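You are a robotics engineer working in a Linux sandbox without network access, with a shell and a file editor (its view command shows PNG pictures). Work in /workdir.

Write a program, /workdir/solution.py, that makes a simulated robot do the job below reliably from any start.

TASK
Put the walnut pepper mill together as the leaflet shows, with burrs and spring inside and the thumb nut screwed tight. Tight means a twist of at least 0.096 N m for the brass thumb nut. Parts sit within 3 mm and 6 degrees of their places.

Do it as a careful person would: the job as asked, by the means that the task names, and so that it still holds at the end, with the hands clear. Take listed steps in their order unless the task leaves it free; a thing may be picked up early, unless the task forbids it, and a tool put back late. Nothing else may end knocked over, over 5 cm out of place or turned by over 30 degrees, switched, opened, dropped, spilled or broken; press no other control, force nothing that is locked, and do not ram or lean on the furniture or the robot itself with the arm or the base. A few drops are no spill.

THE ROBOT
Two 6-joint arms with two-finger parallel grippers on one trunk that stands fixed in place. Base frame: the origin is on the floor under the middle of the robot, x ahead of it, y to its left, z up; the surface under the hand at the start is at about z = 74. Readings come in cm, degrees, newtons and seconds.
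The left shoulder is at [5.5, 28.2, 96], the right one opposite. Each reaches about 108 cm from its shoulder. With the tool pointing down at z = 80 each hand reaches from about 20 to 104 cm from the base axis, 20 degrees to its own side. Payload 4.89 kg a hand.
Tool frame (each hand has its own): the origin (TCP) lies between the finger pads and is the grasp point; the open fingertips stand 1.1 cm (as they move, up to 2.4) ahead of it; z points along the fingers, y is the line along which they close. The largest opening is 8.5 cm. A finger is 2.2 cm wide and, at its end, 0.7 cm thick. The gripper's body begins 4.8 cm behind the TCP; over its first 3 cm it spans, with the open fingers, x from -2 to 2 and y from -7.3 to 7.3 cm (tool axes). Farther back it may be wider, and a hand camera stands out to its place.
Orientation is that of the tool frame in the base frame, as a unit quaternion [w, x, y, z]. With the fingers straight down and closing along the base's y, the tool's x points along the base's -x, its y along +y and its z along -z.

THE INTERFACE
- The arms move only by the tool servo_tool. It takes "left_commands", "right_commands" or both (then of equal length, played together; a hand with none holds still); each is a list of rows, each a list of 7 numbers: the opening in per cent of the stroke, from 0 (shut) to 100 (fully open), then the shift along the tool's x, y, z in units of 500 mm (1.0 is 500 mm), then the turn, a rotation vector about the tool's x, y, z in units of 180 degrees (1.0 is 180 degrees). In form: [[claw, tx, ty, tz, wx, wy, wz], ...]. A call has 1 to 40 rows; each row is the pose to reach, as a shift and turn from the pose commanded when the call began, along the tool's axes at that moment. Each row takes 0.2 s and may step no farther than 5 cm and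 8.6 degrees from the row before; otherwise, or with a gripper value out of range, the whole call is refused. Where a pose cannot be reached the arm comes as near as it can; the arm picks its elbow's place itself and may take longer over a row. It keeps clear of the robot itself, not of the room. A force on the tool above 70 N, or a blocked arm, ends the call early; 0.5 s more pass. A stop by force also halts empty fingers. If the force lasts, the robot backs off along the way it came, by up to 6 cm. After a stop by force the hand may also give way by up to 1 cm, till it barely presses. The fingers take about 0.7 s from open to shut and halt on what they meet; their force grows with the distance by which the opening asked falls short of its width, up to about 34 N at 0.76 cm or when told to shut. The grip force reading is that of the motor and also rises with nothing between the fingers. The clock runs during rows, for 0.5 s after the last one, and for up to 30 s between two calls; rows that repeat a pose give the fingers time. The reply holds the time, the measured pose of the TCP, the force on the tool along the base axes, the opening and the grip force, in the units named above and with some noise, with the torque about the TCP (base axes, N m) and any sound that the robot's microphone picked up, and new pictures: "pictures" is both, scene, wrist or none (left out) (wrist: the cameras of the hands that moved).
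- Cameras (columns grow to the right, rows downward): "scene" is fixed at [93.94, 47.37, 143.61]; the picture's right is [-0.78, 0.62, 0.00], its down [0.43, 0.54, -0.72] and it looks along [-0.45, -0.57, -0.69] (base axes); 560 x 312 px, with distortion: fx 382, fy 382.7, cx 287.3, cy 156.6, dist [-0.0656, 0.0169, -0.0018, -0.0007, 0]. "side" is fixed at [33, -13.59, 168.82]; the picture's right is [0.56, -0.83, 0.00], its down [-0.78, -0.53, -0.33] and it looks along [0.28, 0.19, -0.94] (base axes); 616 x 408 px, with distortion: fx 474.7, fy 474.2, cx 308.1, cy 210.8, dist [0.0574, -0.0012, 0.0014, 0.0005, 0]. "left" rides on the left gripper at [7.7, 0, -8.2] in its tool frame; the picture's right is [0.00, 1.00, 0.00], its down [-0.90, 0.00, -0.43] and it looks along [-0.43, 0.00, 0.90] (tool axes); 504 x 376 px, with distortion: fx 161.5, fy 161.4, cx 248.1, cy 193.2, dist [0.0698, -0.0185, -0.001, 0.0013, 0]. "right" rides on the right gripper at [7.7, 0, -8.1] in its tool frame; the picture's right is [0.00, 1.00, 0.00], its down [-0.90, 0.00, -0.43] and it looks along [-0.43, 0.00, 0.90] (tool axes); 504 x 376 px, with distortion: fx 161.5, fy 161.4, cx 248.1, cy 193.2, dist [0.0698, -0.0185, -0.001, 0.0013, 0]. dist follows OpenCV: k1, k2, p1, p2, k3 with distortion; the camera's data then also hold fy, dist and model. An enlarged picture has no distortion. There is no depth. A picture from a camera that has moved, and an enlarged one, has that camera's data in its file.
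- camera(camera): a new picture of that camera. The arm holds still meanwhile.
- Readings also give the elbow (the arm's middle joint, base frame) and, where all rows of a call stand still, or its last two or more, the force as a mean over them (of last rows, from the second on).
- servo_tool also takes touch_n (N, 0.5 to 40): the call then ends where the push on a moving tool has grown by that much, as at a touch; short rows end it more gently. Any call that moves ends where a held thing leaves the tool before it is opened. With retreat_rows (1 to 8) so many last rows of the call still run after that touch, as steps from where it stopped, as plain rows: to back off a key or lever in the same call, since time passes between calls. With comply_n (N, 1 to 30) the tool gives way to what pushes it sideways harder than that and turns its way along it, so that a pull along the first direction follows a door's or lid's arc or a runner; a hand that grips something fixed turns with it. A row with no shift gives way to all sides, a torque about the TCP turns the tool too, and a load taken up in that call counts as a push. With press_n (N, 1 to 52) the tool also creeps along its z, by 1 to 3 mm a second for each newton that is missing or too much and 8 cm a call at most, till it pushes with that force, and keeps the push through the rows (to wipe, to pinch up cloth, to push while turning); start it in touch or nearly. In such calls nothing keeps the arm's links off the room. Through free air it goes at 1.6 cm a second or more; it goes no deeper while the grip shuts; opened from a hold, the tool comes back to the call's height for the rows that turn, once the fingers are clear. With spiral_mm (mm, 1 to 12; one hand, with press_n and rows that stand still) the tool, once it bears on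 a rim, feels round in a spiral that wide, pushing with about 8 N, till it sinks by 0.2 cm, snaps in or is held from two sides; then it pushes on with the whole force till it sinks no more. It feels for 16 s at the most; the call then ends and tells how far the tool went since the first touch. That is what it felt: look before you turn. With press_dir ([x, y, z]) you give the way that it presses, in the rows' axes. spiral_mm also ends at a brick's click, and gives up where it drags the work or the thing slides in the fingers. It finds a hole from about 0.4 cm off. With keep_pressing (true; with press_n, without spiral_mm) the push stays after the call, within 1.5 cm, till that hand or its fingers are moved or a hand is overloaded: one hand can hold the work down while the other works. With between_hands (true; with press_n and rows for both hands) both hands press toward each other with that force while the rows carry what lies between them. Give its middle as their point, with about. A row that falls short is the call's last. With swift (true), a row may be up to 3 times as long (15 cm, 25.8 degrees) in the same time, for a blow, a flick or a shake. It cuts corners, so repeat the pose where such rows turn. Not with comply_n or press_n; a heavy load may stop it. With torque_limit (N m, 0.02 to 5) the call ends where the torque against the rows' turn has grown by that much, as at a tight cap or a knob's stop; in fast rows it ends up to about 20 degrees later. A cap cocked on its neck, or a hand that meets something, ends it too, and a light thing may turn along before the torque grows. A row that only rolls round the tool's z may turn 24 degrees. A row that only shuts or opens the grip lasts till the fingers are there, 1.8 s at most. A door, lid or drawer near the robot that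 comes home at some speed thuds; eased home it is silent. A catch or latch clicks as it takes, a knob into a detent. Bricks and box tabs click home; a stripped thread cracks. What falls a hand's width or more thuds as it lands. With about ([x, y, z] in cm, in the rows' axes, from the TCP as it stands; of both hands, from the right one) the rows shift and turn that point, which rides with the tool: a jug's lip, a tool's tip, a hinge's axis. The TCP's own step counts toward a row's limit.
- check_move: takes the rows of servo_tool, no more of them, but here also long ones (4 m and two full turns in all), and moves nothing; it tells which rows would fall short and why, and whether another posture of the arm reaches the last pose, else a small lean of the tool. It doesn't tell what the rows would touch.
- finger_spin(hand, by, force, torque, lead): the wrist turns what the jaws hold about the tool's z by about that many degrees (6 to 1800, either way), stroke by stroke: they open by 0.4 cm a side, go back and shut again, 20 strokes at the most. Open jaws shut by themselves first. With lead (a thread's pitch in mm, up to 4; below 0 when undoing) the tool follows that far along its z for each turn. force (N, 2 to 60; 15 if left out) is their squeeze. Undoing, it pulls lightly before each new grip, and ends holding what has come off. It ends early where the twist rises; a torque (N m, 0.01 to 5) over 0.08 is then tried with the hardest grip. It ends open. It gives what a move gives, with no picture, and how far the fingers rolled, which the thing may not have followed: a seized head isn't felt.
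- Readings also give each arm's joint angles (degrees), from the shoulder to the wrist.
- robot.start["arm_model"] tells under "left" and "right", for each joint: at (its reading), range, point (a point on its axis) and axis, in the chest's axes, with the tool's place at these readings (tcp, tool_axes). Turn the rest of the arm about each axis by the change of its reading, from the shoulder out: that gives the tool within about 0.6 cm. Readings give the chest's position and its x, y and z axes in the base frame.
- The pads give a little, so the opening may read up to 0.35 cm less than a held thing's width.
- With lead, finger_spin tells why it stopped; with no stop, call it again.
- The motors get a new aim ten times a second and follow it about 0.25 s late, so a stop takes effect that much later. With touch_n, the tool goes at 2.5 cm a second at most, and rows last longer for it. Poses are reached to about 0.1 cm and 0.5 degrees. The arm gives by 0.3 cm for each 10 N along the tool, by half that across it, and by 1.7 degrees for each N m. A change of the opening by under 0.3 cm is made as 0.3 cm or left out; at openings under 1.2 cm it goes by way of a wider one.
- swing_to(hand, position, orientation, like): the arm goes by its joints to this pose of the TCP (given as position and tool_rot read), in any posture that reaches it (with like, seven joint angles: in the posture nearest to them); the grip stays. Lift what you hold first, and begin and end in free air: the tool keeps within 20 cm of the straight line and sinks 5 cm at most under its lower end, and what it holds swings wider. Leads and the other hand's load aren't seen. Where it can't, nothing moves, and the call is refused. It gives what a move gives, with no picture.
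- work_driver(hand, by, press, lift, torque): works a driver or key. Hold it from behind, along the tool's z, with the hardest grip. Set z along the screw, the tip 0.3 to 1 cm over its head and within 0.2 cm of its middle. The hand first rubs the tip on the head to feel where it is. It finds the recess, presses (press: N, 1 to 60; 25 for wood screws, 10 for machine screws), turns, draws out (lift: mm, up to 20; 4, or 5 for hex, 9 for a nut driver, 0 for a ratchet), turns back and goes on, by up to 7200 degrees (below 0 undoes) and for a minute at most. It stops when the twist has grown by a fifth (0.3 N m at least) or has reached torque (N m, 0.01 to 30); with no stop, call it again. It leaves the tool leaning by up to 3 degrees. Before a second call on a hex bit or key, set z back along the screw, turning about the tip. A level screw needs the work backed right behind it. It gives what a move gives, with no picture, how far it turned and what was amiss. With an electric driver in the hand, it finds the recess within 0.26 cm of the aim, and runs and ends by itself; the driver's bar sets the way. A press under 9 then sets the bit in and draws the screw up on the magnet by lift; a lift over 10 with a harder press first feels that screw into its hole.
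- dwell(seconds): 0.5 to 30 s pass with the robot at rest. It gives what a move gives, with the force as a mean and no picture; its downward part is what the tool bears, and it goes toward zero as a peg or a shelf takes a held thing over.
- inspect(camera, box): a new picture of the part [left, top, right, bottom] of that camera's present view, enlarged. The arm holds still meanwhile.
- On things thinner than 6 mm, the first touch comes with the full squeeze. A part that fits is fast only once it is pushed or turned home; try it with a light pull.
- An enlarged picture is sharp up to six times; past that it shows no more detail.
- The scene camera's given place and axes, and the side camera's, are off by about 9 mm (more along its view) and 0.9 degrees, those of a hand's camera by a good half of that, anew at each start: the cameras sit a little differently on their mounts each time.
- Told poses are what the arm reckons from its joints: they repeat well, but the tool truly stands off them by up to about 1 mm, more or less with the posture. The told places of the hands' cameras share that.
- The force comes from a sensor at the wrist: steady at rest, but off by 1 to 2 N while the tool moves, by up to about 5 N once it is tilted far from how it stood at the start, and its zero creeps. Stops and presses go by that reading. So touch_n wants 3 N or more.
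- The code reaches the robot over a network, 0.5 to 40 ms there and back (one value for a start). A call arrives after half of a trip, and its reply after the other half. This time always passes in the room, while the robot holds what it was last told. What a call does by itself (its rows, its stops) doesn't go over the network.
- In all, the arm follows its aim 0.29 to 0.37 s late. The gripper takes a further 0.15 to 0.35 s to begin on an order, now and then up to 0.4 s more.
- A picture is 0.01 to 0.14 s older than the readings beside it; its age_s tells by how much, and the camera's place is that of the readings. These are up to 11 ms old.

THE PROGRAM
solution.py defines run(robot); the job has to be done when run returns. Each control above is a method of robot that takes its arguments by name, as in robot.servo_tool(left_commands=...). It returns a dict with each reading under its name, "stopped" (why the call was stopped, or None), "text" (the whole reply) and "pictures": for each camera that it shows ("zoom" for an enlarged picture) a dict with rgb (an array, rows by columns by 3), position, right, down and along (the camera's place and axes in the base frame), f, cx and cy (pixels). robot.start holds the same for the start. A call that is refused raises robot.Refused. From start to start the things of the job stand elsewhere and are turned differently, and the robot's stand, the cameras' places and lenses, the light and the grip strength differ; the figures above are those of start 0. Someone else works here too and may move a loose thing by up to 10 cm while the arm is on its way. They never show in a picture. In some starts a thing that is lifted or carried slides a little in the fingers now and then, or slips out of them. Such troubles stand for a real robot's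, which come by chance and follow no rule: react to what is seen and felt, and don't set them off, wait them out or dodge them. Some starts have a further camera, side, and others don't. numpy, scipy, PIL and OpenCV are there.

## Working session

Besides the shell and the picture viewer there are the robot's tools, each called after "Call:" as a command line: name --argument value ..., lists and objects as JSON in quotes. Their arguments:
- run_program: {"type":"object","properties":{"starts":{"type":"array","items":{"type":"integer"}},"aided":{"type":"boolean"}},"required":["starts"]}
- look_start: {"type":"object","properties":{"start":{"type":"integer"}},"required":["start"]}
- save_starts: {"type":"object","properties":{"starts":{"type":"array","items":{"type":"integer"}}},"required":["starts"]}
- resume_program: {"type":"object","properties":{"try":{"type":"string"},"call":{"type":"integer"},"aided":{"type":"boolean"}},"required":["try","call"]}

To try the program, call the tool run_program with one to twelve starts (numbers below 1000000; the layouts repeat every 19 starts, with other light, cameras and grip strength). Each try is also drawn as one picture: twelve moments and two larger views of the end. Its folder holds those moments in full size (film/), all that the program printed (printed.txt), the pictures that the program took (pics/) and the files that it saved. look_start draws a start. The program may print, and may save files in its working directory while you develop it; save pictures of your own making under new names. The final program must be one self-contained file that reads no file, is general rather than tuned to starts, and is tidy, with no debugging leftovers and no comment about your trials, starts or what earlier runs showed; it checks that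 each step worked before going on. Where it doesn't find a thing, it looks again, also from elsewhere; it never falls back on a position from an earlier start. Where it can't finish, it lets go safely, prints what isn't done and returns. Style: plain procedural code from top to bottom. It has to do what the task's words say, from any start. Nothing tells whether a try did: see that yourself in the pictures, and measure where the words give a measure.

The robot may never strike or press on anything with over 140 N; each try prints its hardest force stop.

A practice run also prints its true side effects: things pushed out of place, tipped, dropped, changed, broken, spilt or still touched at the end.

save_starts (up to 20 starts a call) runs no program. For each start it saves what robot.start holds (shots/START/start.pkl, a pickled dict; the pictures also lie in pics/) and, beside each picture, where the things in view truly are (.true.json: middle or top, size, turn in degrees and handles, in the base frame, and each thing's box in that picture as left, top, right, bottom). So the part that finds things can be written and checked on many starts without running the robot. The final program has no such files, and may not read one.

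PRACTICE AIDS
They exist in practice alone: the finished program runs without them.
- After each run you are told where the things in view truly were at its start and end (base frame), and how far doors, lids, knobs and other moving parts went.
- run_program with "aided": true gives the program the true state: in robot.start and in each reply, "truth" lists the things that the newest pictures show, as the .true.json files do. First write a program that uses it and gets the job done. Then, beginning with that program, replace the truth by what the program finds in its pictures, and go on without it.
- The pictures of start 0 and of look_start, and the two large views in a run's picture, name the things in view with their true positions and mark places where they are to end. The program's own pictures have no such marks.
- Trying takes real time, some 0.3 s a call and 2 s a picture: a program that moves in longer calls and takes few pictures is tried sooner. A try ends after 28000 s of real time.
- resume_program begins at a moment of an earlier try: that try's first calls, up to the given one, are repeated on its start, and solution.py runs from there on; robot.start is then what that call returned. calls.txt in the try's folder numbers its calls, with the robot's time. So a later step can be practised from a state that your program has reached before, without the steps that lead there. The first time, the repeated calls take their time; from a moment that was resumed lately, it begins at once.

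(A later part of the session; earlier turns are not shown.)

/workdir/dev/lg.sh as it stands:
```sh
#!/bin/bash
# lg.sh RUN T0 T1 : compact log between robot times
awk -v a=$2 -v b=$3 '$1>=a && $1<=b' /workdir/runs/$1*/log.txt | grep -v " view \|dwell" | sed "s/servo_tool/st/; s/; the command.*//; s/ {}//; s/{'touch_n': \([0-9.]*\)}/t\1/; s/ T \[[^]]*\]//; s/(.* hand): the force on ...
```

```bash
cd /workdir/dev; ./lg.sh 025_start43 1050 1540 200 | grep -v "#[0-9]* st " | sed 's/mill [0-9]* \[[^]]*\] t[0-9]*; //g' | cut -c1-190
```

```text
1067.1    rest nut [152] 0.65 [ 47.97 -16.01  75.9 ] z [ 0.06 -0.07 -1.  ] yaw 0.1
1076.8    rest nut [152, 153] 0.66 [ 48.   -16.02  75.8 ] z [-0.03 -0.09 -1.  ] yaw -0.3
1084.1    fit ['nut'] [154] 0.53 [0.   0.04 1.41] z [-0.7  -0.02  0.71] yaw 161.2
1084.1    fit ['nut'] [154] 0.73 [0.23 0.06 1.16] z [-0.84 -0.06  0.54] yaw 152.1
1109.2 == shift ['nut'] -> None
1109.2 checkpoint nut 447
1109.2 == stands_well [] -> True
1113.7    rest nut [155] 0.16 [ 60.42 -14.22  76.2 ] z [-0.12  0.99  0.01] yaw -171.6
1113.7 PRINT the nut is not where it should be
1124.7    fit [] [156, 157] 0.30 [62.54  0.24 74.91] z [ 0.01 -0.02  1.  ] yaw 27.5
1124.7    fit [] [156, 157] 0.24 [62.58  0.2  75.13] z [ 0.01 -0.03  1.  ] yaw 27.2
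1124.7    fit [] [156, 157] 0.44 [62.71 -0.1  75.19] z [0.   0.01 1.  ] yaw 27.6
1124.7 == find_on_shaft ['left', 'nut'] -> None
1128.1 guesses mill 37 [64.   0.7 82.8] t0;
1164.2 guesses nut 5 [ 61.4 -11.1  76.2] t0;
1164.2 checkpoint nut 470
1164.2 == stands_well [] -> True
1196.5    rest nut [170] 0.44 [ 61.34 -11.48  75.2 ] z [-0. -0.  1.] yaw 0.0
1204.3    rest nut [170, 171] 0.35 [ 61.3  -11.51  75.2 ] z [-0. -0.  1.] yaw 0.0
1204.3 PRINT the nut is not where it should be
1212.1    fit [] [172, 173] 0.20 [62.9  -0.17 75.17] z [-0.  0.  1.] yaw 27.2
1212.1    fit [] [172, 173] 0.19 [62.92  0.04 75.21] z [-0.01 -0.01  1.  ] yaw 28.3
1212.1    fit [] [172, 173] 0.36 [62.5  -0.05 75.26] z [0.02 0.01 1.  ] yaw 28.2
1212.1 == find_on_shaft ['right', 'nut'] -> None
1220.3 guesses mill 33 [63.3 -1.4 82.8] t0;
1256.3 guesses nut 5 [ 61.4 -11.1  76.2] t0;
1256.3 checkpoint nut 497
1256.3 == stands_well [] -> True
1288.6    rest nut [186] 0.43 [ 61.31 -11.46  75.2 ] z [-0. -0.  1.] yaw 0.0
1296.8    rest nut [186, 187] 0.38 [ 61.81 -10.72  76.23] z [-0.59 -0.8   0.11] yaw -31.1
1296.8 checkpoint nut 502
1296.8 == stands_well [] -> True
1305.7    rest nut [188] 0.56 [ 61.58 -10.56  76.24] z [-0.23 -0.97 -0.1 ] yaw -14.2
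1320.2    rest nut [188, 189] 0.31 [ 61.58 -10.59  76.22] z [-0.3  -0.95 -0.03] yaw -17.6
1320.2 PRINT the nut is not where it should be
1336.3    fit [] [190, 191] 0.29 [62.56  0.22 74.95] z [ 0.01 -0.02  1.  ] yaw 27.4
1336.3    fit [] [190, 191] 0.22 [62.79 -0.03 75.23] z [-0.   -0.01  1.  ] yaw 27.1
1336.3    fit [] [190, 191] 0.44 [62.68 -0.03 75.19] z [0. 0. 1.] yaw 27.3
1336.3 == find_on_shaft ['left', 'nut'] -> None
1340.1 guesses mill 39 [64.   0.7 82.8] t0;
1376.3 guesses nut 5 [ 61.3 -11.1  76.2] t0;
1408.2 guesses nut 5 [ 61.3 -11.1  76.2] t0; nut 4 [69.5  7.4 76.2] t84;
1408.2 checkpoint nut 540
1408.2 == stands_well [] -> True
1446.5    rest nut [210] 0.07 [70.32  6.9  76.1 ] z [-0.41  0.9   0.1 ] yaw 22.6
1446.5 PRINT the nut is not where it should be
1457.4    fit [] [211, 212] 0.26 [62.75 -0.06 75.19] z [-0. -0.  1.] yaw 27.4
1457.4    fit [] [211, 212] 0.26 [62.75 -0.05 75.2 ] z [-0. -0.  1.] yaw 27.4
1457.4    fit [] [211, 212] 0.48 [62.6   0.05 75.2 ] z [0. 0. 1.] yaw 26.8
1457.4 == find_on_shaft ['right', 'nut'] -> None
1465.8 guesses mill 39 [64.   0.6 82.8] t0;
1501.8 guesses nut 5 [ 61.3 -11.1  76.2] t0;
1538.5 guesses nut 7 [ 61.4 -11.3  76.2] t0; nut 2 [61.9 -3.4 76.2] t0; nut 3 [66.3 -0.9 76.2] t86;
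1538.5 checkpoint nut 574
1538.5 == stands_well [] -> True
1538.5 PRINT no hand can get at the nut
```

```bash
cd /workdir/dev; ls; wc -l p[0-9]_*.py; cat p0_head.py p1_models.py
```

```text
ba.py
cals.pkl
ck.py
ck_embed.py
d1.txt
d2.txt
d3.txt
dbg.py
dry.py
dv.py
e1.py
e2.py
e3.py
e4.py
e5.py
ed1.py
ed2.py
ed3.py
ed4.py
fcals.pkl
fitshape.py
lg.sh
lib0.py
log.txt
meas.py
mk.sh
mkres.py
nuts.pkl
o1.txt
o2.txt
old1
old2
p0_head.py
p1_models.py
p2_fit.py
p3_arm.py
p4_look.py
p5_survey.py
p6_handle.py
p7_work.py
p8_main.py
prof.out
r1.py
r2.py
r3.py
r4.py
r5.py
r6.py
rp.py
sf.py
sheet.py
t1.py
t10.py
t11.py
t12.py
t13.py
t14.py
t15.py
t16.py
t17.py
t18.py
t19.py
t2.py
t20.py
t21.py
t22.py
t23.py
t24.py
t25.py
t26.py
t27.py
t28.py
t29.py
t3.py
t30.py
t31.py
t32.py
t33.py
t34.py
t35.py
t4.py
t5.py
t6.py
t7.py
t8.py
t9.py
t_cal.py
t_fin.py
t_fin2.py
x1.py
x2.py
   94 p0_head.py
  153 p1_models.py
  170 p2_fit.py
  286 p3_arm.py
  161 p4_look.py
  252 p5_survey.py
  206 p6_handle.py
  330 p7_work.py
  104 p8_main.py
 1756 total
"""Put the walnut pepper mill together.

Lengths are in cm, angles in degrees, poses are 4 x 4 matrices.  A part's own
frame has its origin in the middle of its underside and z along its bore.
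"""
import itertools

import cv2
import numpy as np
from scipy.spatial.distance import cdist
from scipy.spatial.transform import Rotation

UP = np.array([0.0, 0.0, 1.0])
FINGERS_DOWN = np.diag([1.0, -1.0, -1.0])
HANDS = ("left", "right")
OTHER = dict(left="right", right="left")


class Trouble(Exception):
    """A step that could not be done."""


# ---------------------------------------------------------------- poses

def turn(vector):
    return cv2.Rodrigues(np.radians(np.asarray(vector, float)))[0]


def turn_vector(rot):
    return np.degrees(Rotation.from_matrix(rot).as_rotvec())


def frame(position=(0, 0, 0), rot=np.eye(3)):
    pose = np.eye(4)
    pose[:3, :3] = rot
    pose[:3, 3] = position
    return pose


def inverse(pose):
    return frame(-pose[:3, :3].T @ pose[:3, 3], pose[:3, :3].T)


def place(pose, points):
    return np.asarray(points, float) @ pose[:3, :3].T + pose[:3, 3]


def shifted(pose, by):
    return frame(by) @ pose


def turned(pose, vector, pivot):
    return frame(pivot, turn(vector)) @ frame(-np.asarray(pivot, float)) @ pose


def unit(v):
    v = np.asarray(v, float)
    return v / np.maximum(np.linalg.norm(v, axis=-1, keepdims=True), 1e-9)


def angle(a, b):
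    return np.degrees(np.arccos(np.clip(unit(a) @ unit(b), -1, 1)))


def wrap(value, period=360.0):
    return (value + period / 2) % period - period / 2


def level(heading):
    return np.array([np.cos(np.radians(heading)), np.sin(np.radians(heading)), 0.0])


def heading_of(v):
    return np.degrees(np.arctan2(v[1], v[0]))


def lattice(reach, step):
    axes = [np.arange(-int(r / step), int(r / step) + 1) * step for r in reach]
    return np.stack(np.meshgrid(*axes, indexing="ij"), -1).reshape(-1, 3)


def swing(a, b):
    """The shortest rotation that takes direction a to direction b."""
    axis = np.cross(unit(a), unit(b))
    if np.linalg.norm(axis) < 1e-6:
        axis = np.cross(a, [0.6, 0.8, 0.01])
    return turn(unit(axis) * angle(a, b))


def tool_rot(heading, lean=0.0):
    """Fingers down, the camera's side toward heading, leaning so that the camera rises."""
    return turn([0, 0, heading]) @ turn([0, -lean, 0]) @ FINGERS_DOWN


# ---------------------------------------------------------------- shapes

def oblong(x, y, corners=(0.0, 0.0)):
    """A rectangle with these half sides as (angles, radii); corners rounds its two ends in y."""
    points = []
    for k, (sx, sy) in enumerate(((1, 1), (-1, 1), (-1, -1), (1, -1))):
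        r = corners[k // 2]
        arc = (k + np.linspace(0, 1, 6 if r else 1)) * np.pi / 2
        points += list(np.c_[sx * (x - r) + r * np.cos(arc), sy * (y - r) + r * np.sin(arc)])
    x, y = np.transpose(points)
    return np.arctan2(y, x) % (2 * np.pi), np.hypot(x, y)


CIRCLE = np.arange(48) * np.pi / 24, np.ones(48)
SQUARE = oblong(1, 1)


def body(profile, section=CIRCLE, at=(0, 0, 0), twist=0.0):
    """A section scaled along z by a profile of (radius, height) pairs."""
    angles, radii = section
    corners = np.c_[radii * np.cos(angles), radii * np.sin(angles)]
    sides = np.roll(corners, -1, 0) - corners
    outward = unit(sides[:, ::-1] * [1, -1])
    fine = np.radians(np.arange(720) / 2)
    k = (np.searchsorted(angles, fine, "right") - 1) % len(angles)
    reach = (corners[k] * outward[k]).sum(1) / (outward[k] * np.c_[np.cos(fine), np.sin(fine)]).sum(1)
    return dict(profile=np.array(profile, float), section=section, reach=reach, at=np.array(at, float), twist=twist)


def within(shape, points, margin):
    p = points - shape["at"]
    radius, height = shape["profile"].T
    limit = np.interp(p[..., 2], height, radius)
    if shape["section"] is not CIRCLE:
        bearing = np.degrees(np.arctan2(p[..., 1], p[..., 0])) - shape["twist"] * p[..., 2]
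        limit = limit * shape["reach"][np.int32(bearing * 2 + 1440.5) % 720]
    return (np.hypot(p[..., 0], p[..., 1]) < limit + margin) & \
        (p[..., 2] > height[0] - margin) & (p[..., 2] < height[-1] + margin)


def solid_at(model, points, margin=0.025):
    inside = np.zeros(points.shape[:-1], bool)
    for outer, bore in model["solids"]:
        here = within(outer, points, -margin)
        inside |= here if bore is None else here & ~within(bore, points, margin)
    return inside


def body_edges(shape, hollow, spacing):
    """Rows of (point, tangent, the two faces' normals, length, sharp) along a body's mesh edges."""
    angles, radii = shape["section"]
    rings = np.array([np.c_[r * radii * np.cos(angles + np.radians(shape["twist"] * z)),
                            r * radii * np.sin(angles + np.radians(shape["twist"] * z)), np.full(len(radii), z)]
                      for r, z in shape["profile"]]) + shape["at"]
    ahead = np.roll(rings, -1, 1)
    faces = unit(np.cross(ahead[1:] - rings[:-1], rings[1:] - ahead[:-1])) * (-1 if hollow else 1)
    cap = np.tile(UP, (1, len(radii), 1))
    capped = np.concatenate([-cap, faces, cap])
    rows = []
    for a, b, n1, n2, limit in ((rings, ahead, capped[:-1], capped[1:], 0.85),
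                                (rings[:-1], rings[1:], faces, np.roll(faces, 1, 1), 0.3)):
        for p, q, u, v in zip(*(x.reshape(-1, 3) for x in (a, b, n1, n2))):
            length = np.linalg.norm(q - p)
            count = int(length / spacing) + 1
            rows += [np.r_[p + (q - p) * (k + 0.5) / count, unit(q - p), u, v, length / count, u @ v < limit]
                     for k in range(count)]
    return np.array(rows)


def make_model(solids, spacing=0.2, around=()):
    """Solids are (outer, bore) pairs of bodies; those around them hide edges but show none."""
    edges = np.concatenate([body_edges(shape, k == 1, spacing)
                            for pair in solids for k, shape in enumerate(pair) if shape is not None])
    points = edges[:, :3]
    low, high = points.min(0), points.max(0)
    model = dict(solids=[*solids, *around], edges=edges, middle=(low + high) / 2, half=(high - low) / 2,
                 size=np.linalg.norm(high - low),
                 skin=points[np.unique(np.round(points / 0.5), axis=0, return_index=True)[1]])
    filling = model["middle"] + lattice(model["half"], max(0.15, model["size"] / 40))
    return dict(model, core=filling[solid_at(model, filling, 0)])


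def raised(solids, height):
    return [tuple(shape and dict(shape, at=shape["at"] + height * UP) for shape in pair) for pair in solids]


SHOULDER, SHAFT_TOP, KNOB = 13.82, 14.8, (4.9, 0, 0)
FLUTES = np.arange(60) * np.pi / 30, 1 + 0.075 * np.cos(np.arange(60) * np.pi / 3)
SOLIDS = {
    "foot": [(body([(2.72, 0), (2.8, 0.08), (2.8, 1.32), (2.72, 1.4)]), None),
             (body([(2.1, 1.4), (2.1, 2.4)]), body([(1.67, 1.4), (1.67, 2.3), (1.76, 2.4)])),
             (body([(0.242, 1.4), (0.242, SHOULDER)], SQUARE), None),
             (body([(0.246, SHOULDER), (0.246, 14.64), (0.158, SHAFT_TOP)]), None)],
    "cone": [(body([(0.94, 0), (0.93, 0.3), (0.92, 0.6), (0.9, 0.85), (0.82, 1.1), (0.74, 1.35), (0.658, 1.6)],
                   FLUTES, twist=-14.3), body([(0.295, 0), (0.295, 1.6)], SQUARE))],
    "ring": [(body([(1.52, 0), (1.6, 0.08), (1.6, 1.73), (1.54, 1.8)]),
              body([(1.2, 0), (1.09, 0.12), (1.09, 1.62), (1.28, 1.8)]))],
    "spring": [(body([(0.625, 0.05), (0.625, 2.35)]), body([(0.525, 0.05), (0.525, 2.35)]))],
    "barrel": [(body([(2.79, 0), (2.8, 1.12), (2.63, 1.53), (2.68, 2.1), (2.18, 5.17), (2.43, 7.38), (2.59, 8.0),
                      (2.59, 8.8)]),
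                body([(2.26, 0), (2.2, 0.1), (2.2, 1.05), (1.7, 1.06), (1.7, 8.7), (1.79, 8.8)]))],
    "disc": [(body([(1.55, 0), (1.64, 0.08), (1.64, 0.6)]), body([(0.57, 0), (0.425, 0.15), (0.425, 0.6)])),
             (body([(2.44, 0.6), (2.5, 0.66), (2.5, 0.89), (2.45, 0.95)]), body([(0.425, 0.6), (0.425, 0.95)]))],
    "head": [(body([(2.4, 0), (2.64, 0.5), (2.61, 1.66), (2.17, 2.34), (2.03, 2.5)]),
              body([(0.58, 0), (0.41, 0.15), (0.41, 2.5)]))],
    "crank": [(body([(0.89, 0), (0.89, 0.75), (0.85, 0.79)]), body([(0.295, 0), (0.295, 0.79)], SQUARE)),
              (body([(1, 0), (1, 0.33)], oblong(2.37, 0.42), at=(3.07, 0, 0)), None),
              (body([(0.47, 0.33), (0.66, 0.85), (0.73, 1.3), (0.69, 1.65), (0.4, 2.2)], at=KNOB), None)],
    "nut": [(body([(0.91, 0), (1.0, 0.08), (1.0, 1.1), (0.975, 1.13), (0.96, 1.3), (0.89, 1.48), (0.72, 1.66),
                   (0.52, 1.79), (0.25, 1.88), (0.01, 1.92)]), body([(0.42, 0), (0.285, 0.14), (0.285, 1.2)]))],
}
MODELS = {name: make_model(solids) for name, solids in SOLIDS.items()}
PAD = oblong(1.095, 1.875, (0.49, 0))
PADS = make_model([(body([(1, a), (1, b)], PAD, at=(0, -0.72, 0)), None)
                   for a, b in ((4.27, 4.43), (4.43, 4.935), (-4.43, -4.27), (-4.935, -4.43))], 0.1)
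PADS_IN_TOOL = frame(rot=turn([90, 0, 0]))

# The parts in the leaflet's order; "mill" is the foot with all that is on it so far.  For each: the height of its
# seat over the foot's underside, its width where it is gripped, how far down the fingertips come on it, where it
# is gripped when it doesn't stand, the leans of the hand that let the shaft pass, and its tilts when toppled.
ORDER = ("cone", "ring", "spring", "barrel", "disc", "head", "crank", "nut")
SEAT = dict(cone=1.4, ring=1.4, spring=3.0, barrel=1.4, disc=9.6, head=10.55, crank=13.05, nut=13.85)
WIDTH = dict(mill=5.6, cone=2.0, ring=3.2, spring=1.3, barrel=5.2, disc=5.0, head=5.25, crank=1.78, nut=2.0)
LOWEST = dict(mill=0.3, cone=0.25, ring=0.3, spring=0.9, barrel=7.4, disc=0.3, head=0.5, crank=0.15, nut=0.3)
WAIST = dict(mill=0.9, cone=0.6, ring=0.9, spring=1.2, barrel=4.6, disc=0.75, head=1.15, crank=0.4, nut=0.7)
LEANS = dict(cone=(27.5, 50), ring=(27.5, 50), spring=(27.5, 50), barrel=(0,), disc=(0, 27.5), head=(0, 27.5),
             crank=(27.5, 0), nut=(0,))
TOPPLED = dict(mill=(100,), cone=(92, 109), ring=(90,), spring=(90,), barrel=(91,), head=(90,), nut=(90,))
KEYED, KEY_PLAY = ("cone", "crank"), 14.5
PITCH_MM, TIGHT = 0.8, 0.096


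def mill_model(done):
    return make_model(SOLIDS["foot"] + [pair for name in done for pair in raised(SOLIDS[name], SEAT[name])])


def askew(held):
    """Whether the fingers close on a part otherwise than across its bore."""
    return abs(held[1, 2]) > 0.3


def grip_width(name, held):
    """How wide a part is where the pads meet it."""
    x, y, z = place(held, MODELS[name]["edges"][:, :3]).T
    return np.ptp(np.r_[0, y[(np.abs(x) < 1.0) & (z > -1.4) & (z < 2.2)]])


def width_fits(name, held, width):
    """Whether the fingers' opening is that of a part; one that is taken askew may turn between them."""
    expected = grip_width(name, held)
    return (0.6 if askew(held) else expected - 0.45) < width < expected + 0.45
```

```bash
cd /workdir/dev; cat p2_fit.py p3_arm.py
```

```text
# ---------------------------------------------------------------- matching shapes to pictures

def make_view(rgb, pose, f, cx, cy, blocks=()):
    """A pinhole picture with its colour gradients; blocks are boxes that hide what is behind them."""
    image = cv2.GaussianBlur(np.float32(rgb), (0, 0), 1.1)
    gx, gy = (cv2.Sobel(image, cv2.CV_32F, *d, scale=0.125) for d in ((1, 0), (0, 1)))
    xx, xy, yy = (gx * gx).sum(2), (gx * gy).sum(2), (gy * gy).sum(2)
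    floor = max(2.5 * np.sqrt(np.percentile(xx + yy, 40)), 2.0)
    return dict(rgb=rgb, image=image, tensor=np.dstack([xx, xy, yy]), floor=floor, pose=pose, f=f,
                centre=np.array([cx, cy]), blocks=blocks, maps={})


def project(view, points):
    p = (np.asarray(points, float) - view["pose"][:3, 3]) @ view["pose"][:3, :3]
    depth = np.maximum(p[..., 2:], 0.5)
    return view["centre"] + view["f"] * p[..., :2] / depth, depth[..., 0]


def ray(view, pixels):
    flat = (np.asarray(pixels, float) - view["centre"]) / view["f"]
    return np.concatenate([flat, np.ones_like(flat[..., :1])], -1) @ view["pose"][:3, :3].T


def sample(image, pixels):
    return cv2.remap(image, np.float32(pixels), None, cv2.INTER_LINEAR)


def blocked(view, points):
    hidden = np.zeros(len(points), bool)
    for to_box, half in view["blocks"]:
        start = place(to_box, view["pose"][:3, 3])
        step = place(to_box, points) - start + 1e-9
        a, b = (-half - start) / step, (half - start) / step
        enter, leave = np.minimum(a, b).max(1), np.maximum(a, b).min(1)
        hidden |= (enter < leave) & (enter < 0.995) & (leave > 0)
    return hidden


def outline(model, pose, view):
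    """The edges that a model shows in a view: points, pixels, pixel normals and lengths in cm."""
    eye = place(inverse(pose), view["pose"][:3, 3])
    edges = model["edges"]
    look = eye - edges[:, :3]
    a, b = (look * edges[:, 6:9]).sum(1), (look * edges[:, 9:12]).sum(1)
    edges = edges[(a * b < 0) | ((edges[:, 13] > 0) & (a > 0))]
    look = unit(eye - edges[:, :3])
    steps = 0.05 + model["size"] * np.linspace(0, 1, 22) ** 2
    edges = edges[~solid_at(model, edges[:, None, :3] + look[:, None] * steps[:, None]).any(1)]
    points = place(pose, edges[:, :3])
    pixels, depth = project(view, points)
    along = (project(view, points + 0.01 * edges[:, 3:6] @ pose[:3, :3].T)[0] - pixels) * 100
    length = edges[:, 12] * np.linalg.norm(along, axis=1) * depth / view["f"]
    keep = (pixels > 3).all(1) & (pixels < np.array(view["image"].shape[1::-1]) - 4).all(1) & ~blocked(view, points)
    return points[keep], pixels[keep], unit(along[keep])[:, ::-1] * [1, -1], length[keep]


def nearest_edges(view, pixels, normals, spread):
    """For each outline point: how far along its normal the picture has an edge, and how sure that is."""
    reach = int(2.5 * spread) + 2
    offsets = np.arange(-reach, reach + 1.0)
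    tensor = sample(view["tensor"], pixels[:, None] + normals[:, None] * offsets[:, None])
    nx, ny = normals[:, :1], normals[:, 1:]
    across = np.maximum(tensor[..., 0] * nx * nx + 2 * tensor[..., 1] * nx * ny + tensor[..., 2] * ny * ny, 0)
    total = tensor[..., 0] + tensor[..., 2] + 1e-6
    strength = np.sqrt(across)
    sure = (across / total) ** 4 * across / (across + view["floor"] ** 2)
    left, middle, right = strength[:, :-2], strength[:, 1:-1], strength[:, 2:]
    peak = (middle > left) & (middle >= right)
    where = offsets[1:-1] + 0.5 * (left - right) / np.minimum(left + right - 2 * middle, -1e-6) * peak
    worth = peak * sure[:, 1:-1] * np.exp(-0.5 * (where / spread) ** 2)
    best = np.argmax(worth * middle ** 0.3, 1)
    rows = np.arange(len(best))
    return where[rows, best], worth[rows, best]


def refine(pairs, pose, loose, spreads=(6, 4, 3, 2, 2, 1.5, 1.5)):
    """Move a pose till the model's edges lie on those of the pictures.

    pairs are (model, view); loose gives how far the pose may be off along and about x, y and z.
    """
    pivot = pairs[0][0]["middle"]
    moved = np.zeros(6)
    stiffness = np.diag(1 / np.r_[loose[:3], np.radians(loose[3:])] ** 2)
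    for spread in spreads:
        centre = place(pose, pivot)
        normal, right = stiffness.copy(), -stiffness @ moved
        for model, view in pairs:
            points, pixels, normals, length = outline(model, pose, view)
            if len(points) < 3:
                continue
            gap, worth = nearest_edges(view, pixels, normals, spread)
            depth = project(view, points)[1][:, None]
            slope = (normals * (pixels - view["centre"])).sum(1, keepdims=True)
            push = np.c_[view["f"] * normals, -slope] / depth @ view["pose"][:3, :3].T
            rows = np.c_[push, np.cross(points - centre, push)]
            weight = worth * length * view["f"] / depth[:, 0] / 12 / spread ** 2
            normal += rows.T @ (rows * weight[:, None])
            right += rows.T @ (gap * weight)
        step = np.linalg.solve(normal, right)
        moved += step
        pose = shifted(turned(pose, np.degrees(step[3:]), centre), step[:3])
    return pose


def support(pairs, pose, spread=1.5):
    """How much of the outline the pictures bear out: (cm borne out, cm in all)."""
    found = total = 0.0
    for model, view in pairs:
        _, pixels, normals, length = outline(model, pose, view)
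        if len(pixels) >= 3:
            found += nearest_edges(view, pixels, normals, spread)[1] @ length
            total += length.sum()
    return found, max(total, 1e-6)


def edge_field(view, blur):
    """The picture's thinned edges as doubled directions, smeared over blur pixels."""
    blur = round(1.3 ** round(np.log(max(blur, 0.9)) / np.log(1.3)), 2)
    maps = view["maps"]
    if 0 not in maps:
        xx, xy, yy = np.moveaxis(view["tensor"], 2, 0)
        total = xx + yy
        across = 0.5 * np.arctan2(2 * xy, xx - yy)
        step = np.dstack([np.cos(across), np.sin(across)])
        here = np.dstack(np.meshgrid(np.arange(xx.shape[1]), np.arange(xx.shape[0])))
        thin = (total >= sample(total, here + step)) & (total > sample(total, here - step))
        strong = thin * total / (total + view["floor"] ** 2) ** 2
        maps[0] = np.float32(np.dstack([(xx - yy) * strong, 2 * xy * strong]))
    if blur not in maps:
        field = cv2.GaussianBlur(maps[0], (0, 0), blur) * np.float32(2.5 * blur)
        maps[blur] = field / np.maximum(np.linalg.norm(field, axis=2, keepdims=True), 1)
    return maps[blur]


def scan(pairs, pose, shifts, step, count=120):
    """The outline's match at each of many shifts of a pose: (cm borne out for each, cm in all)."""
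    found, total = np.zeros(len(shifts)), 1e-6
    for model, view in pairs:
        points, _, normals, length = outline(model, pose, view)
        if len(points) < 3:
            continue
        pick = np.searchsorted(np.cumsum(length), (np.arange(count) + 0.5) / count * length.sum())
        nx, ny = np.float32(normals[pick].T)
        rot, eye = view["pose"][:3, :3], view["pose"][:3, 3]
        local, moves = np.float32((points[pick] - eye) @ rot), np.float32(shifts @ rot)
        field = edge_field(view, 0.55 * step * view["f"] / local[:, 2].mean())
        for first in range(0, len(shifts), 8000):
            x, y, z = (moves[first:first + 8000, k, None] + local[:, k] for k in range(3))
            seen = cv2.remap(field, x / z * np.float32(view["f"]) + np.float32(view["centre"][0]),
                             y / z * np.float32(view["f"]) + np.float32(view["centre"][1]), cv2.INTER_LINEAR)
            found[first:first + 8000] += (seen[..., 0] @ (nx * nx - ny * ny) + seen[..., 1] @ (2 * nx * ny)) \
                * length.sum() / count
        total += length.sum()
    return found, total


def settle(pairs, poses, shifts, step, loose, keep=4):
    """The best fit from several starting poses, each tried at all shifts: (pose, share borne out)."""
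    starts = []
    for pose in poses:
        found, total = scan(pairs, pose, shifts, step)
        starts.append((found.max() - 0.2 * total, shifted(pose, shifts[found.argmax()])))
    fits = []
    for _, pose in sorted(starts, key=lambda s: -s[0])[:keep]:
        pose = refine(pairs, pose, loose)
        found, total = support(pairs, pose)
        fits.append((found - 0.3 * total, pose, found / total))
    return max(fits, key=lambda s: s[0])[1:]


# ---------------------------------------------------------------- the arms and the room they need

STROKE = 8.5
PAD_CORNER = 0.49
BOARD, BOARD_CORNER = np.array([14.0, 28.0, 1.2]), 2.0
LEAFLET_GAP, LEAFLET_SLOPE, LEAFLET_DEPTH = 1.4, 0.48, 13.0
CORNERS = lattice([1, 1, 1], 1)


def camera_of(picture):
    u, _, v = np.linalg.svd(np.transpose([picture["right"], picture["down"], picture["along"]]))
    return frame(picture["position"], u @ v)


def tool_of(reply, hand):
    w, x, y, z = reply[hand + "_tool_rot"]
    return frame(reply[hand + "_position"], Rotation.from_quat([x, y, z, w]).as_matrix())


def make_arm(start, hand):
    model = start["arm_model"][hand]
    chest = frame(start["chest position"], np.transpose(start["chest axes"]))
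    base, _, _, elbow, forearm, knuckle, _ = place(chest, model["point"])
    across = chest[:3, :3] @ model["axis"][1]
    tool, picture = tool_of(start, hand), start["pictures"][hand]
    wrist = place(tool, place(inverse(tool), knuckle) * UP)
    return dict(pose=tool, aim=tool, width=start[hand + "_grip_width"], opening=STROKE, load=None,
                steadies=False, screwing=False, base=base, offset=(wrist - base) @ across, side=1 if hand == "left" else -1,
                bones=np.linalg.norm([elbow - base, forearm - elbow, wrist - knuckle, wrist - tool[:3, 3]], axis=1),
                size=np.array(picture["rgb"].shape[1::-1]), f=picture["f"], dist=picture["dist"],
                centre=np.array([picture["cx"], picture["cy"]]))


def posture(arm, tool, leeway=0):
    """Where the joints lie for a tool pose, and the wrist's roll; None where it is out of reach."""
    upper, lower, link, hand = arm["bones"]
    wrist = tool[:3, 3] - hand * tool[:3, 2]
    out = wrist - arm["base"]
    if np.hypot(*out[:2]) < 30 or wrist[0] < 26 - leeway / 4:
        return None
    across = level(heading_of(out) - np.degrees(np.arcsin(arm["offset"] / np.hypot(*out[:2]))) + 90)
    back = unit(np.cross(across, tool[:3, 2]))
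    knuckle = wrist + link * back
    span = knuckle - arm["offset"] * across - arm["base"]
    length = np.linalg.norm(span)
    roll = np.degrees(np.arctan2(back @ tool[:3, 1], back @ tool[:3, 0]))
    to_forearm = -np.sign(arm["offset"]) * across @ tool[:3, 2]
    if not 22 < length < upper + lower - 2 + leeway / 4 or abs(roll) > 166 + leeway or \
            not -0.92 - leeway / 400 < to_forearm < 0.72 + leeway / 400:
        return None
    bend = np.degrees(np.arccos((upper ** 2 + length ** 2 - lower ** 2) / (2 * upper * length)))
    elbow = arm["base"] + turn(-bend * across) @ span * upper / length
    return dict(joints=[wrist, knuckle, arm["base"] + span, elbow], roll=roll, stretch=length / (upper + lower))


def fingertip(width):
    return 1.12 + 1.28 * np.sqrt(max(0.0, 1 - (width / STROKE) ** 2))


def gripper_boxes(tool, width):
    """The gripper as boxes: (pose, half sides, what a cm of room beside it is worth)."""
    tip, inner = fingertip(width), width / 2
    finger = [(0.75, 0, 0.67, -3.75, 0), (1.1, 0, 0.67, -3.75, -0.3), (1.1, 0.67, 1.3, -4.5, -0.7),
              (1.1, 1.3, 2.6, -5, -3.2), (1.9, 0.2, 7.3 - inner, -4.8 - tip, -4.3)]
    spans = [((-x, side * (inner + y0), tip + z0), (x, side * (inner + y1), tip + z1), 1.0)
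             for side in (-1, 1) for x, y0, y1, z0, z1 in finger]
    spans += [((-2, -7.3, -9), (2, 7.3, -4.8), 1.0), ((-3.75, -3.75, -31), (3.75, 3.75, -8.5), 0.7),
              ((-5.4, -1.7, -11.8), (-3, 1.7, -8), 0.7), ((3.7, -2, -12), (7.2, 2, -10.3), 0.7)]
    boxes = [(tool @ frame(np.add(a, b) / 2), np.abs(np.subtract(a, b)) / 2, worth) for a, b, worth in spans]
    return boxes + [(tool @ frame([8.03, 0, -9.68], turn([0, -25.5, 0])), np.array([1.15, 2.3, 1.4]), 0.8)]


def link_boxes(joints):
    boxes = []
    for a, b, radius in zip(joints, joints[1:], (4.6, 5.5, 6.0)):
        half = np.array([radius, radius, np.linalg.norm(b - a) / 2 + radius])
        boxes.append((frame((a + b) / 2, swing(UP, b - a)), half, 0.4))
    return boxes


def points_on(boxes):
    grids = [np.meshgrid(*(np.linspace(-h, h, 2 + int(h / 2)) for h in half)) for _, half, _ in boxes]
    return np.concatenate([place(box[0], np.reshape(grid, (3, -1)).T) for box, grid in zip(boxes, grids)])


def load_box(arm, tool):
    if arm["load"] is None:
        return []
    name, held = arm["load"]
    return [(tool @ held @ frame(MODELS[name]["middle"]), MODELS[name]["half"], 1.0)]


def on_board(cell, points, margin=0.0):
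    over = np.abs(place(inverse(cell["board"]), points)[..., :2]) - BOARD[:2] + BOARD_CORNER
    return np.linalg.norm(np.maximum(over, 0), axis=-1) + np.minimum(over.max(-1), 0) < BOARD_CORNER + margin


def ground(cell, points, margin=0.0):
    return cell["board"][2, 3] - BOARD[2] * ~on_board(cell, points, margin)


def at_rest(cell, name, pose):
    """A part's pose, raised or lowered till it touches the board or the table."""
    points = place(pose, MODELS[name]["edges"][:, :3])
    return shifted(pose, (ground(cell, points, -0.3) - points[:, 2]).max() * UP)


def board_rim(cell, depth):
    x, y = np.linspace(-1, 1, 70), np.linspace(-1, 1, 140)
    rim = np.concatenate([np.c_[x, 0 * x + s] for s in (-1, 1)] + [np.c_[0 * y + s, y] for s in (-1, 1)])
    return place(cell["board"], np.c_[rim * BOARD[:2], np.full(len(rim), -depth)])


def obstacles(cell, hand, without=(), other_arm=True):
    """Points on all that a hand has to keep clear of, with a weight for each."""
    groups = [(board_rim(cell, 0.7), 1.0), (board_rim(cell, 0), 8.0)]
    groups += [(place(pose, MODELS[name]["skin"]), 1.0) for name, pose in cell["parts"].items() if name not in without]
    if other_arm:
        arm = cell["arms"][OTHER[hand]]
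        stance = posture(arm, arm["pose"], 8)
        boxes = gripper_boxes(arm["pose"], arm["width"]) + (link_boxes(stance["joints"]) if stance else [])
        groups.append((points_on(boxes), 0.6))
    return np.concatenate([g[0] for g in groups]), np.concatenate([np.full(len(g[0]), g[1]) for g in groups])


def clearance(cell, boxes, things):
    """The least room between boxes and the things, the table and the leaflet behind the board."""
    points, weights = things
    least = 3.0
    for (pose, half, worth), distances in zip(boxes, cdist([box[0][:3, 3] for box in boxes], points)):
        near = distances < np.sqrt(half @ half) + 3
        if near.any():
            over = np.abs(pose[:3, :3].T @ (points[near] - pose[:3, 3]).T) - half[:, None]
            gaps = np.linalg.norm(np.maximum(over, 0), axis=0) + np.minimum(over.max(0), 0)
            least = min(least, worth * (gaps * weights[near]).min())
    corners = np.array([place(pose, CORNERS * half) for pose, half, _ in boxes])
    worth = np.array([[box[2]] for box in boxes])
    x, _, z = np.moveaxis(place(inverse(cell["board"]), corners), -1, 0)
    leaflet = BOARD[0] + LEAFLET_GAP + np.minimum(LEAFLET_SLOPE * (z + BOARD[2]), LEAFLET_DEPTH) - x
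    floor = (corners[..., 2] - ground(cell, corners, 0.15)) * np.where(worth == 1, 8, 1)
    return min(least, (worth * np.minimum(leaflet, floor)).min())


def room_at(cell, hand, tool, width, things, loaded=False, leeway=0):
    """The room that a whole arm has at a tool pose; far below zero where it can't get there."""
    arm = cell["arms"][hand]
    stance = posture(arm, tool, leeway)
    if stance is None:
        return -9.0
    boxes = gripper_boxes(tool, width) + link_boxes(stance["joints"])
    return clearance(cell, boxes + (load_box(arm, tool) if loaded else []), things)


# ---------------------------------------------------------------- moving

def control(cell, name, **arguments):
    try:
        reply = getattr(cell["robot"], name)(**arguments)
    except cell["robot"].Refused as refusal:
        raise Trouble("%s was refused: %s" % (name, refusal))
    for hand, arm in cell["arms"].items():
        if hand + "_position" in reply:
            arm["pose"], arm["width"] = tool_of(reply, hand), reply[hand + "_grip_width"]
    return reply


def lose(cell, name, last_seen, why="is not where it should be"):
    """Note that a part has to be looked for again."""
    cell["missing"][name] = np.array(last_seen)
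    return Trouble("the %s %s" % (name, why))


def notice_slips(cell):
    for arm in cell["arms"].values():
        if arm["load"] and arm["width"] < 0.6:
            (name, held), arm["load"], arm["screwing"] = arm["load"], None, False
            raise lose(cell, name, (arm["pose"] @ held)[:3, 3], "has slipped out of the fingers")


def servo(cell, hand, poses, opening=None, **options):
    """Take the tool through these poses; tells whether it was stopped or fell short."""
    arm = cell["arms"][hand]
    if opening is not None:
        arm["opening"] = float(np.clip(opening, 0, STROKE))
    while True:
        steps = [inverse(arm["aim"]) @ pose for pose in poses[:40]]
        wide = [k for k, step in enumerate(steps) if np.linalg.norm(turn_vector(step[:3, :3])) > 140]
        steps = steps[:wide[0]] if wide else steps
        rows = [[100 * arm["opening"] / STROKE, *map(float, np.r_[step[:3, 3] / 50, turn_vector(step[:3, :3]) / 180])]
                for step in steps]
        reply = control(cell, "servo_tool", **{hand + "_commands": rows}, **options)
        arm["aim"], poses = poses[len(rows) - 1], poses[len(rows):]
        stopped = bool(reply["stopped"]) or "out of reach" in reply["text"]
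        if stopped:
            arm["aim"] = arm["pose"]
            if "left the tool" in reply["text"]:
                control(cell, "dwell", seconds=1)
        notice_slips(cell)
        if stopped or not poses:
            return stopped


def glide(start, goal, step=3.5, detour=0.0):
    """Evenly spaced poses from start to goal; the hand turns about the vertical and leans as it goes."""
    ends = []
    for pose in (start, goal):
        lean = swing(-UP, pose[:3, 2])
        heading = heading_of(lean.T @ pose[:3, 0])
        ends.append(np.r_[pose[:3, 3], heading, turn([0, 0, -heading]) @ turn_vector(lean)])
    change = ends[1] - ends[0]
    change[3] = wrap(change[3])
    change[3] -= detour * np.sign(change[3])
    count = int(max(np.linalg.norm(change[:3]) / step, np.hypot(change[3], 1.3 * np.linalg.norm(change[4:])) / 6.5)) + 1
    return [frame(s[:3], turn([0, 0, s[3]]) @ turn(s[4:]) @ FINGERS_DOWN)
            for s in ends[0] + np.arange(1, count + 1)[:, None] / count * change]


def move(cell, hand, goal, step=3.5, opening=None, **options):
    """Go straight to a pose and settle there; tells whether something stopped the move."""
    poses = glide(cell["arms"][hand]["aim"], goal, step)
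    return servo(cell, hand, poses + [goal], opening, **options)


def set_jaws(cell, hand, opening):
    servo(cell, hand, [cell["arms"][hand]["aim"]] * 3, opening)


def lifted(pose, height):
    return shifted(pose, max(0.0, height - pose[2, 3]) * UP)


def safe_height(cell, hand, tool):
    """The tool height at which gripper and load pass over the shaft."""
    arm = cell["arms"][hand]
    boxes = gripper_boxes(tool, 0) + load_box(arm, tool)
    hangs = tool[2, 3] - min(place(pose, CORNERS * half)[:, 2].min() for pose, half, _ in boxes)
    return cell["board"][2, 3] + SHAFT_TOP + 2 + hangs


def rise(cell, hand):
    arm = cell["arms"][hand]
    height = safe_height(cell, hand, arm["aim"])
    if arm["aim"][2, 3] < height - 0.1 and move(cell, hand, lifted(arm["aim"], height), 1.5):
        raise Trouble("the %s hand was stopped on its way up" % hand)


def eased(arm, tool, share):
    """A tool pose that is, by a share, stood up and drawn toward the middle of the arm's reach."""
    to_middle = ([58, 18 * arm["side"], 0] - tool[:3, 3]) * [1, 1, 0]
    stood_up = turned(tool, share * turn_vector(swing(tool[:3, 2], -UP)), tool[:3, 3])
    return shifted(stood_up, share * min(np.linalg.norm(to_middle), 12) * unit(to_middle))


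def travel(cell, hand, goal, opening=None):
    """Go up, across and, feeling the way, down to a pose in free air, on a way that is checked first."""
    arm = cell["arms"][hand]
    start, things = arm["aim"], obstacles(cell, hand)
    width = max(arm["width"], opening or 0)
    lowest = max(safe_height(cell, hand, start), safe_height(cell, hand, goal))
    for share, extra, detour in itertools.product((0, 0.5, 1), (0, 7), (0, 360)):
        up, over = lifted(start, lowest + extra), lifted(goal, lowest + extra)
        first, second = eased(arm, up, share), eased(arm, over, share)
        across = glide(first, second, detour=detour)
        if share:
            across = glide(up, first) + across + glide(second, over)
        down = glide(over, goal, 1.0)
        stances = [posture(arm, pose, 4) for pose in across + down]
        if None in stances or np.abs(np.diff([stance["roll"] for stance in stances])).max() > 90:
            continue
        needed = min(0.1, room_at(cell, hand, up, width, things, True, 4) - 0.05)
        if all(room_at(cell, hand, pose, width, things, True, 4) > needed for pose in across + down):
            if up[2, 3] > start[2, 3] + 0.1 and servo(cell, hand, glide(start, up, 1.5)) or \
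                    servo(cell, hand, across, opening) or \
                    over[2, 3] > goal[2, 3] + 0.05 and servo(cell, hand, down + [goal], touch_n=10):
                raise Trouble("the %s hand was stopped on its way" % hand)
            return
    raise Trouble("the %s hand has no free way" % hand)


def park(cell, hand):
    arm = cell["arms"][hand]
    rest = frame([46, 46 * arm["side"], cell["board"][2, 3] + 30], tool_rot(180))
    if np.linalg.norm(arm["pose"][:3, 3] - rest[:3, 3]) > 2 and not arm["steadies"]:
        travel(cell, hand, rest)
```

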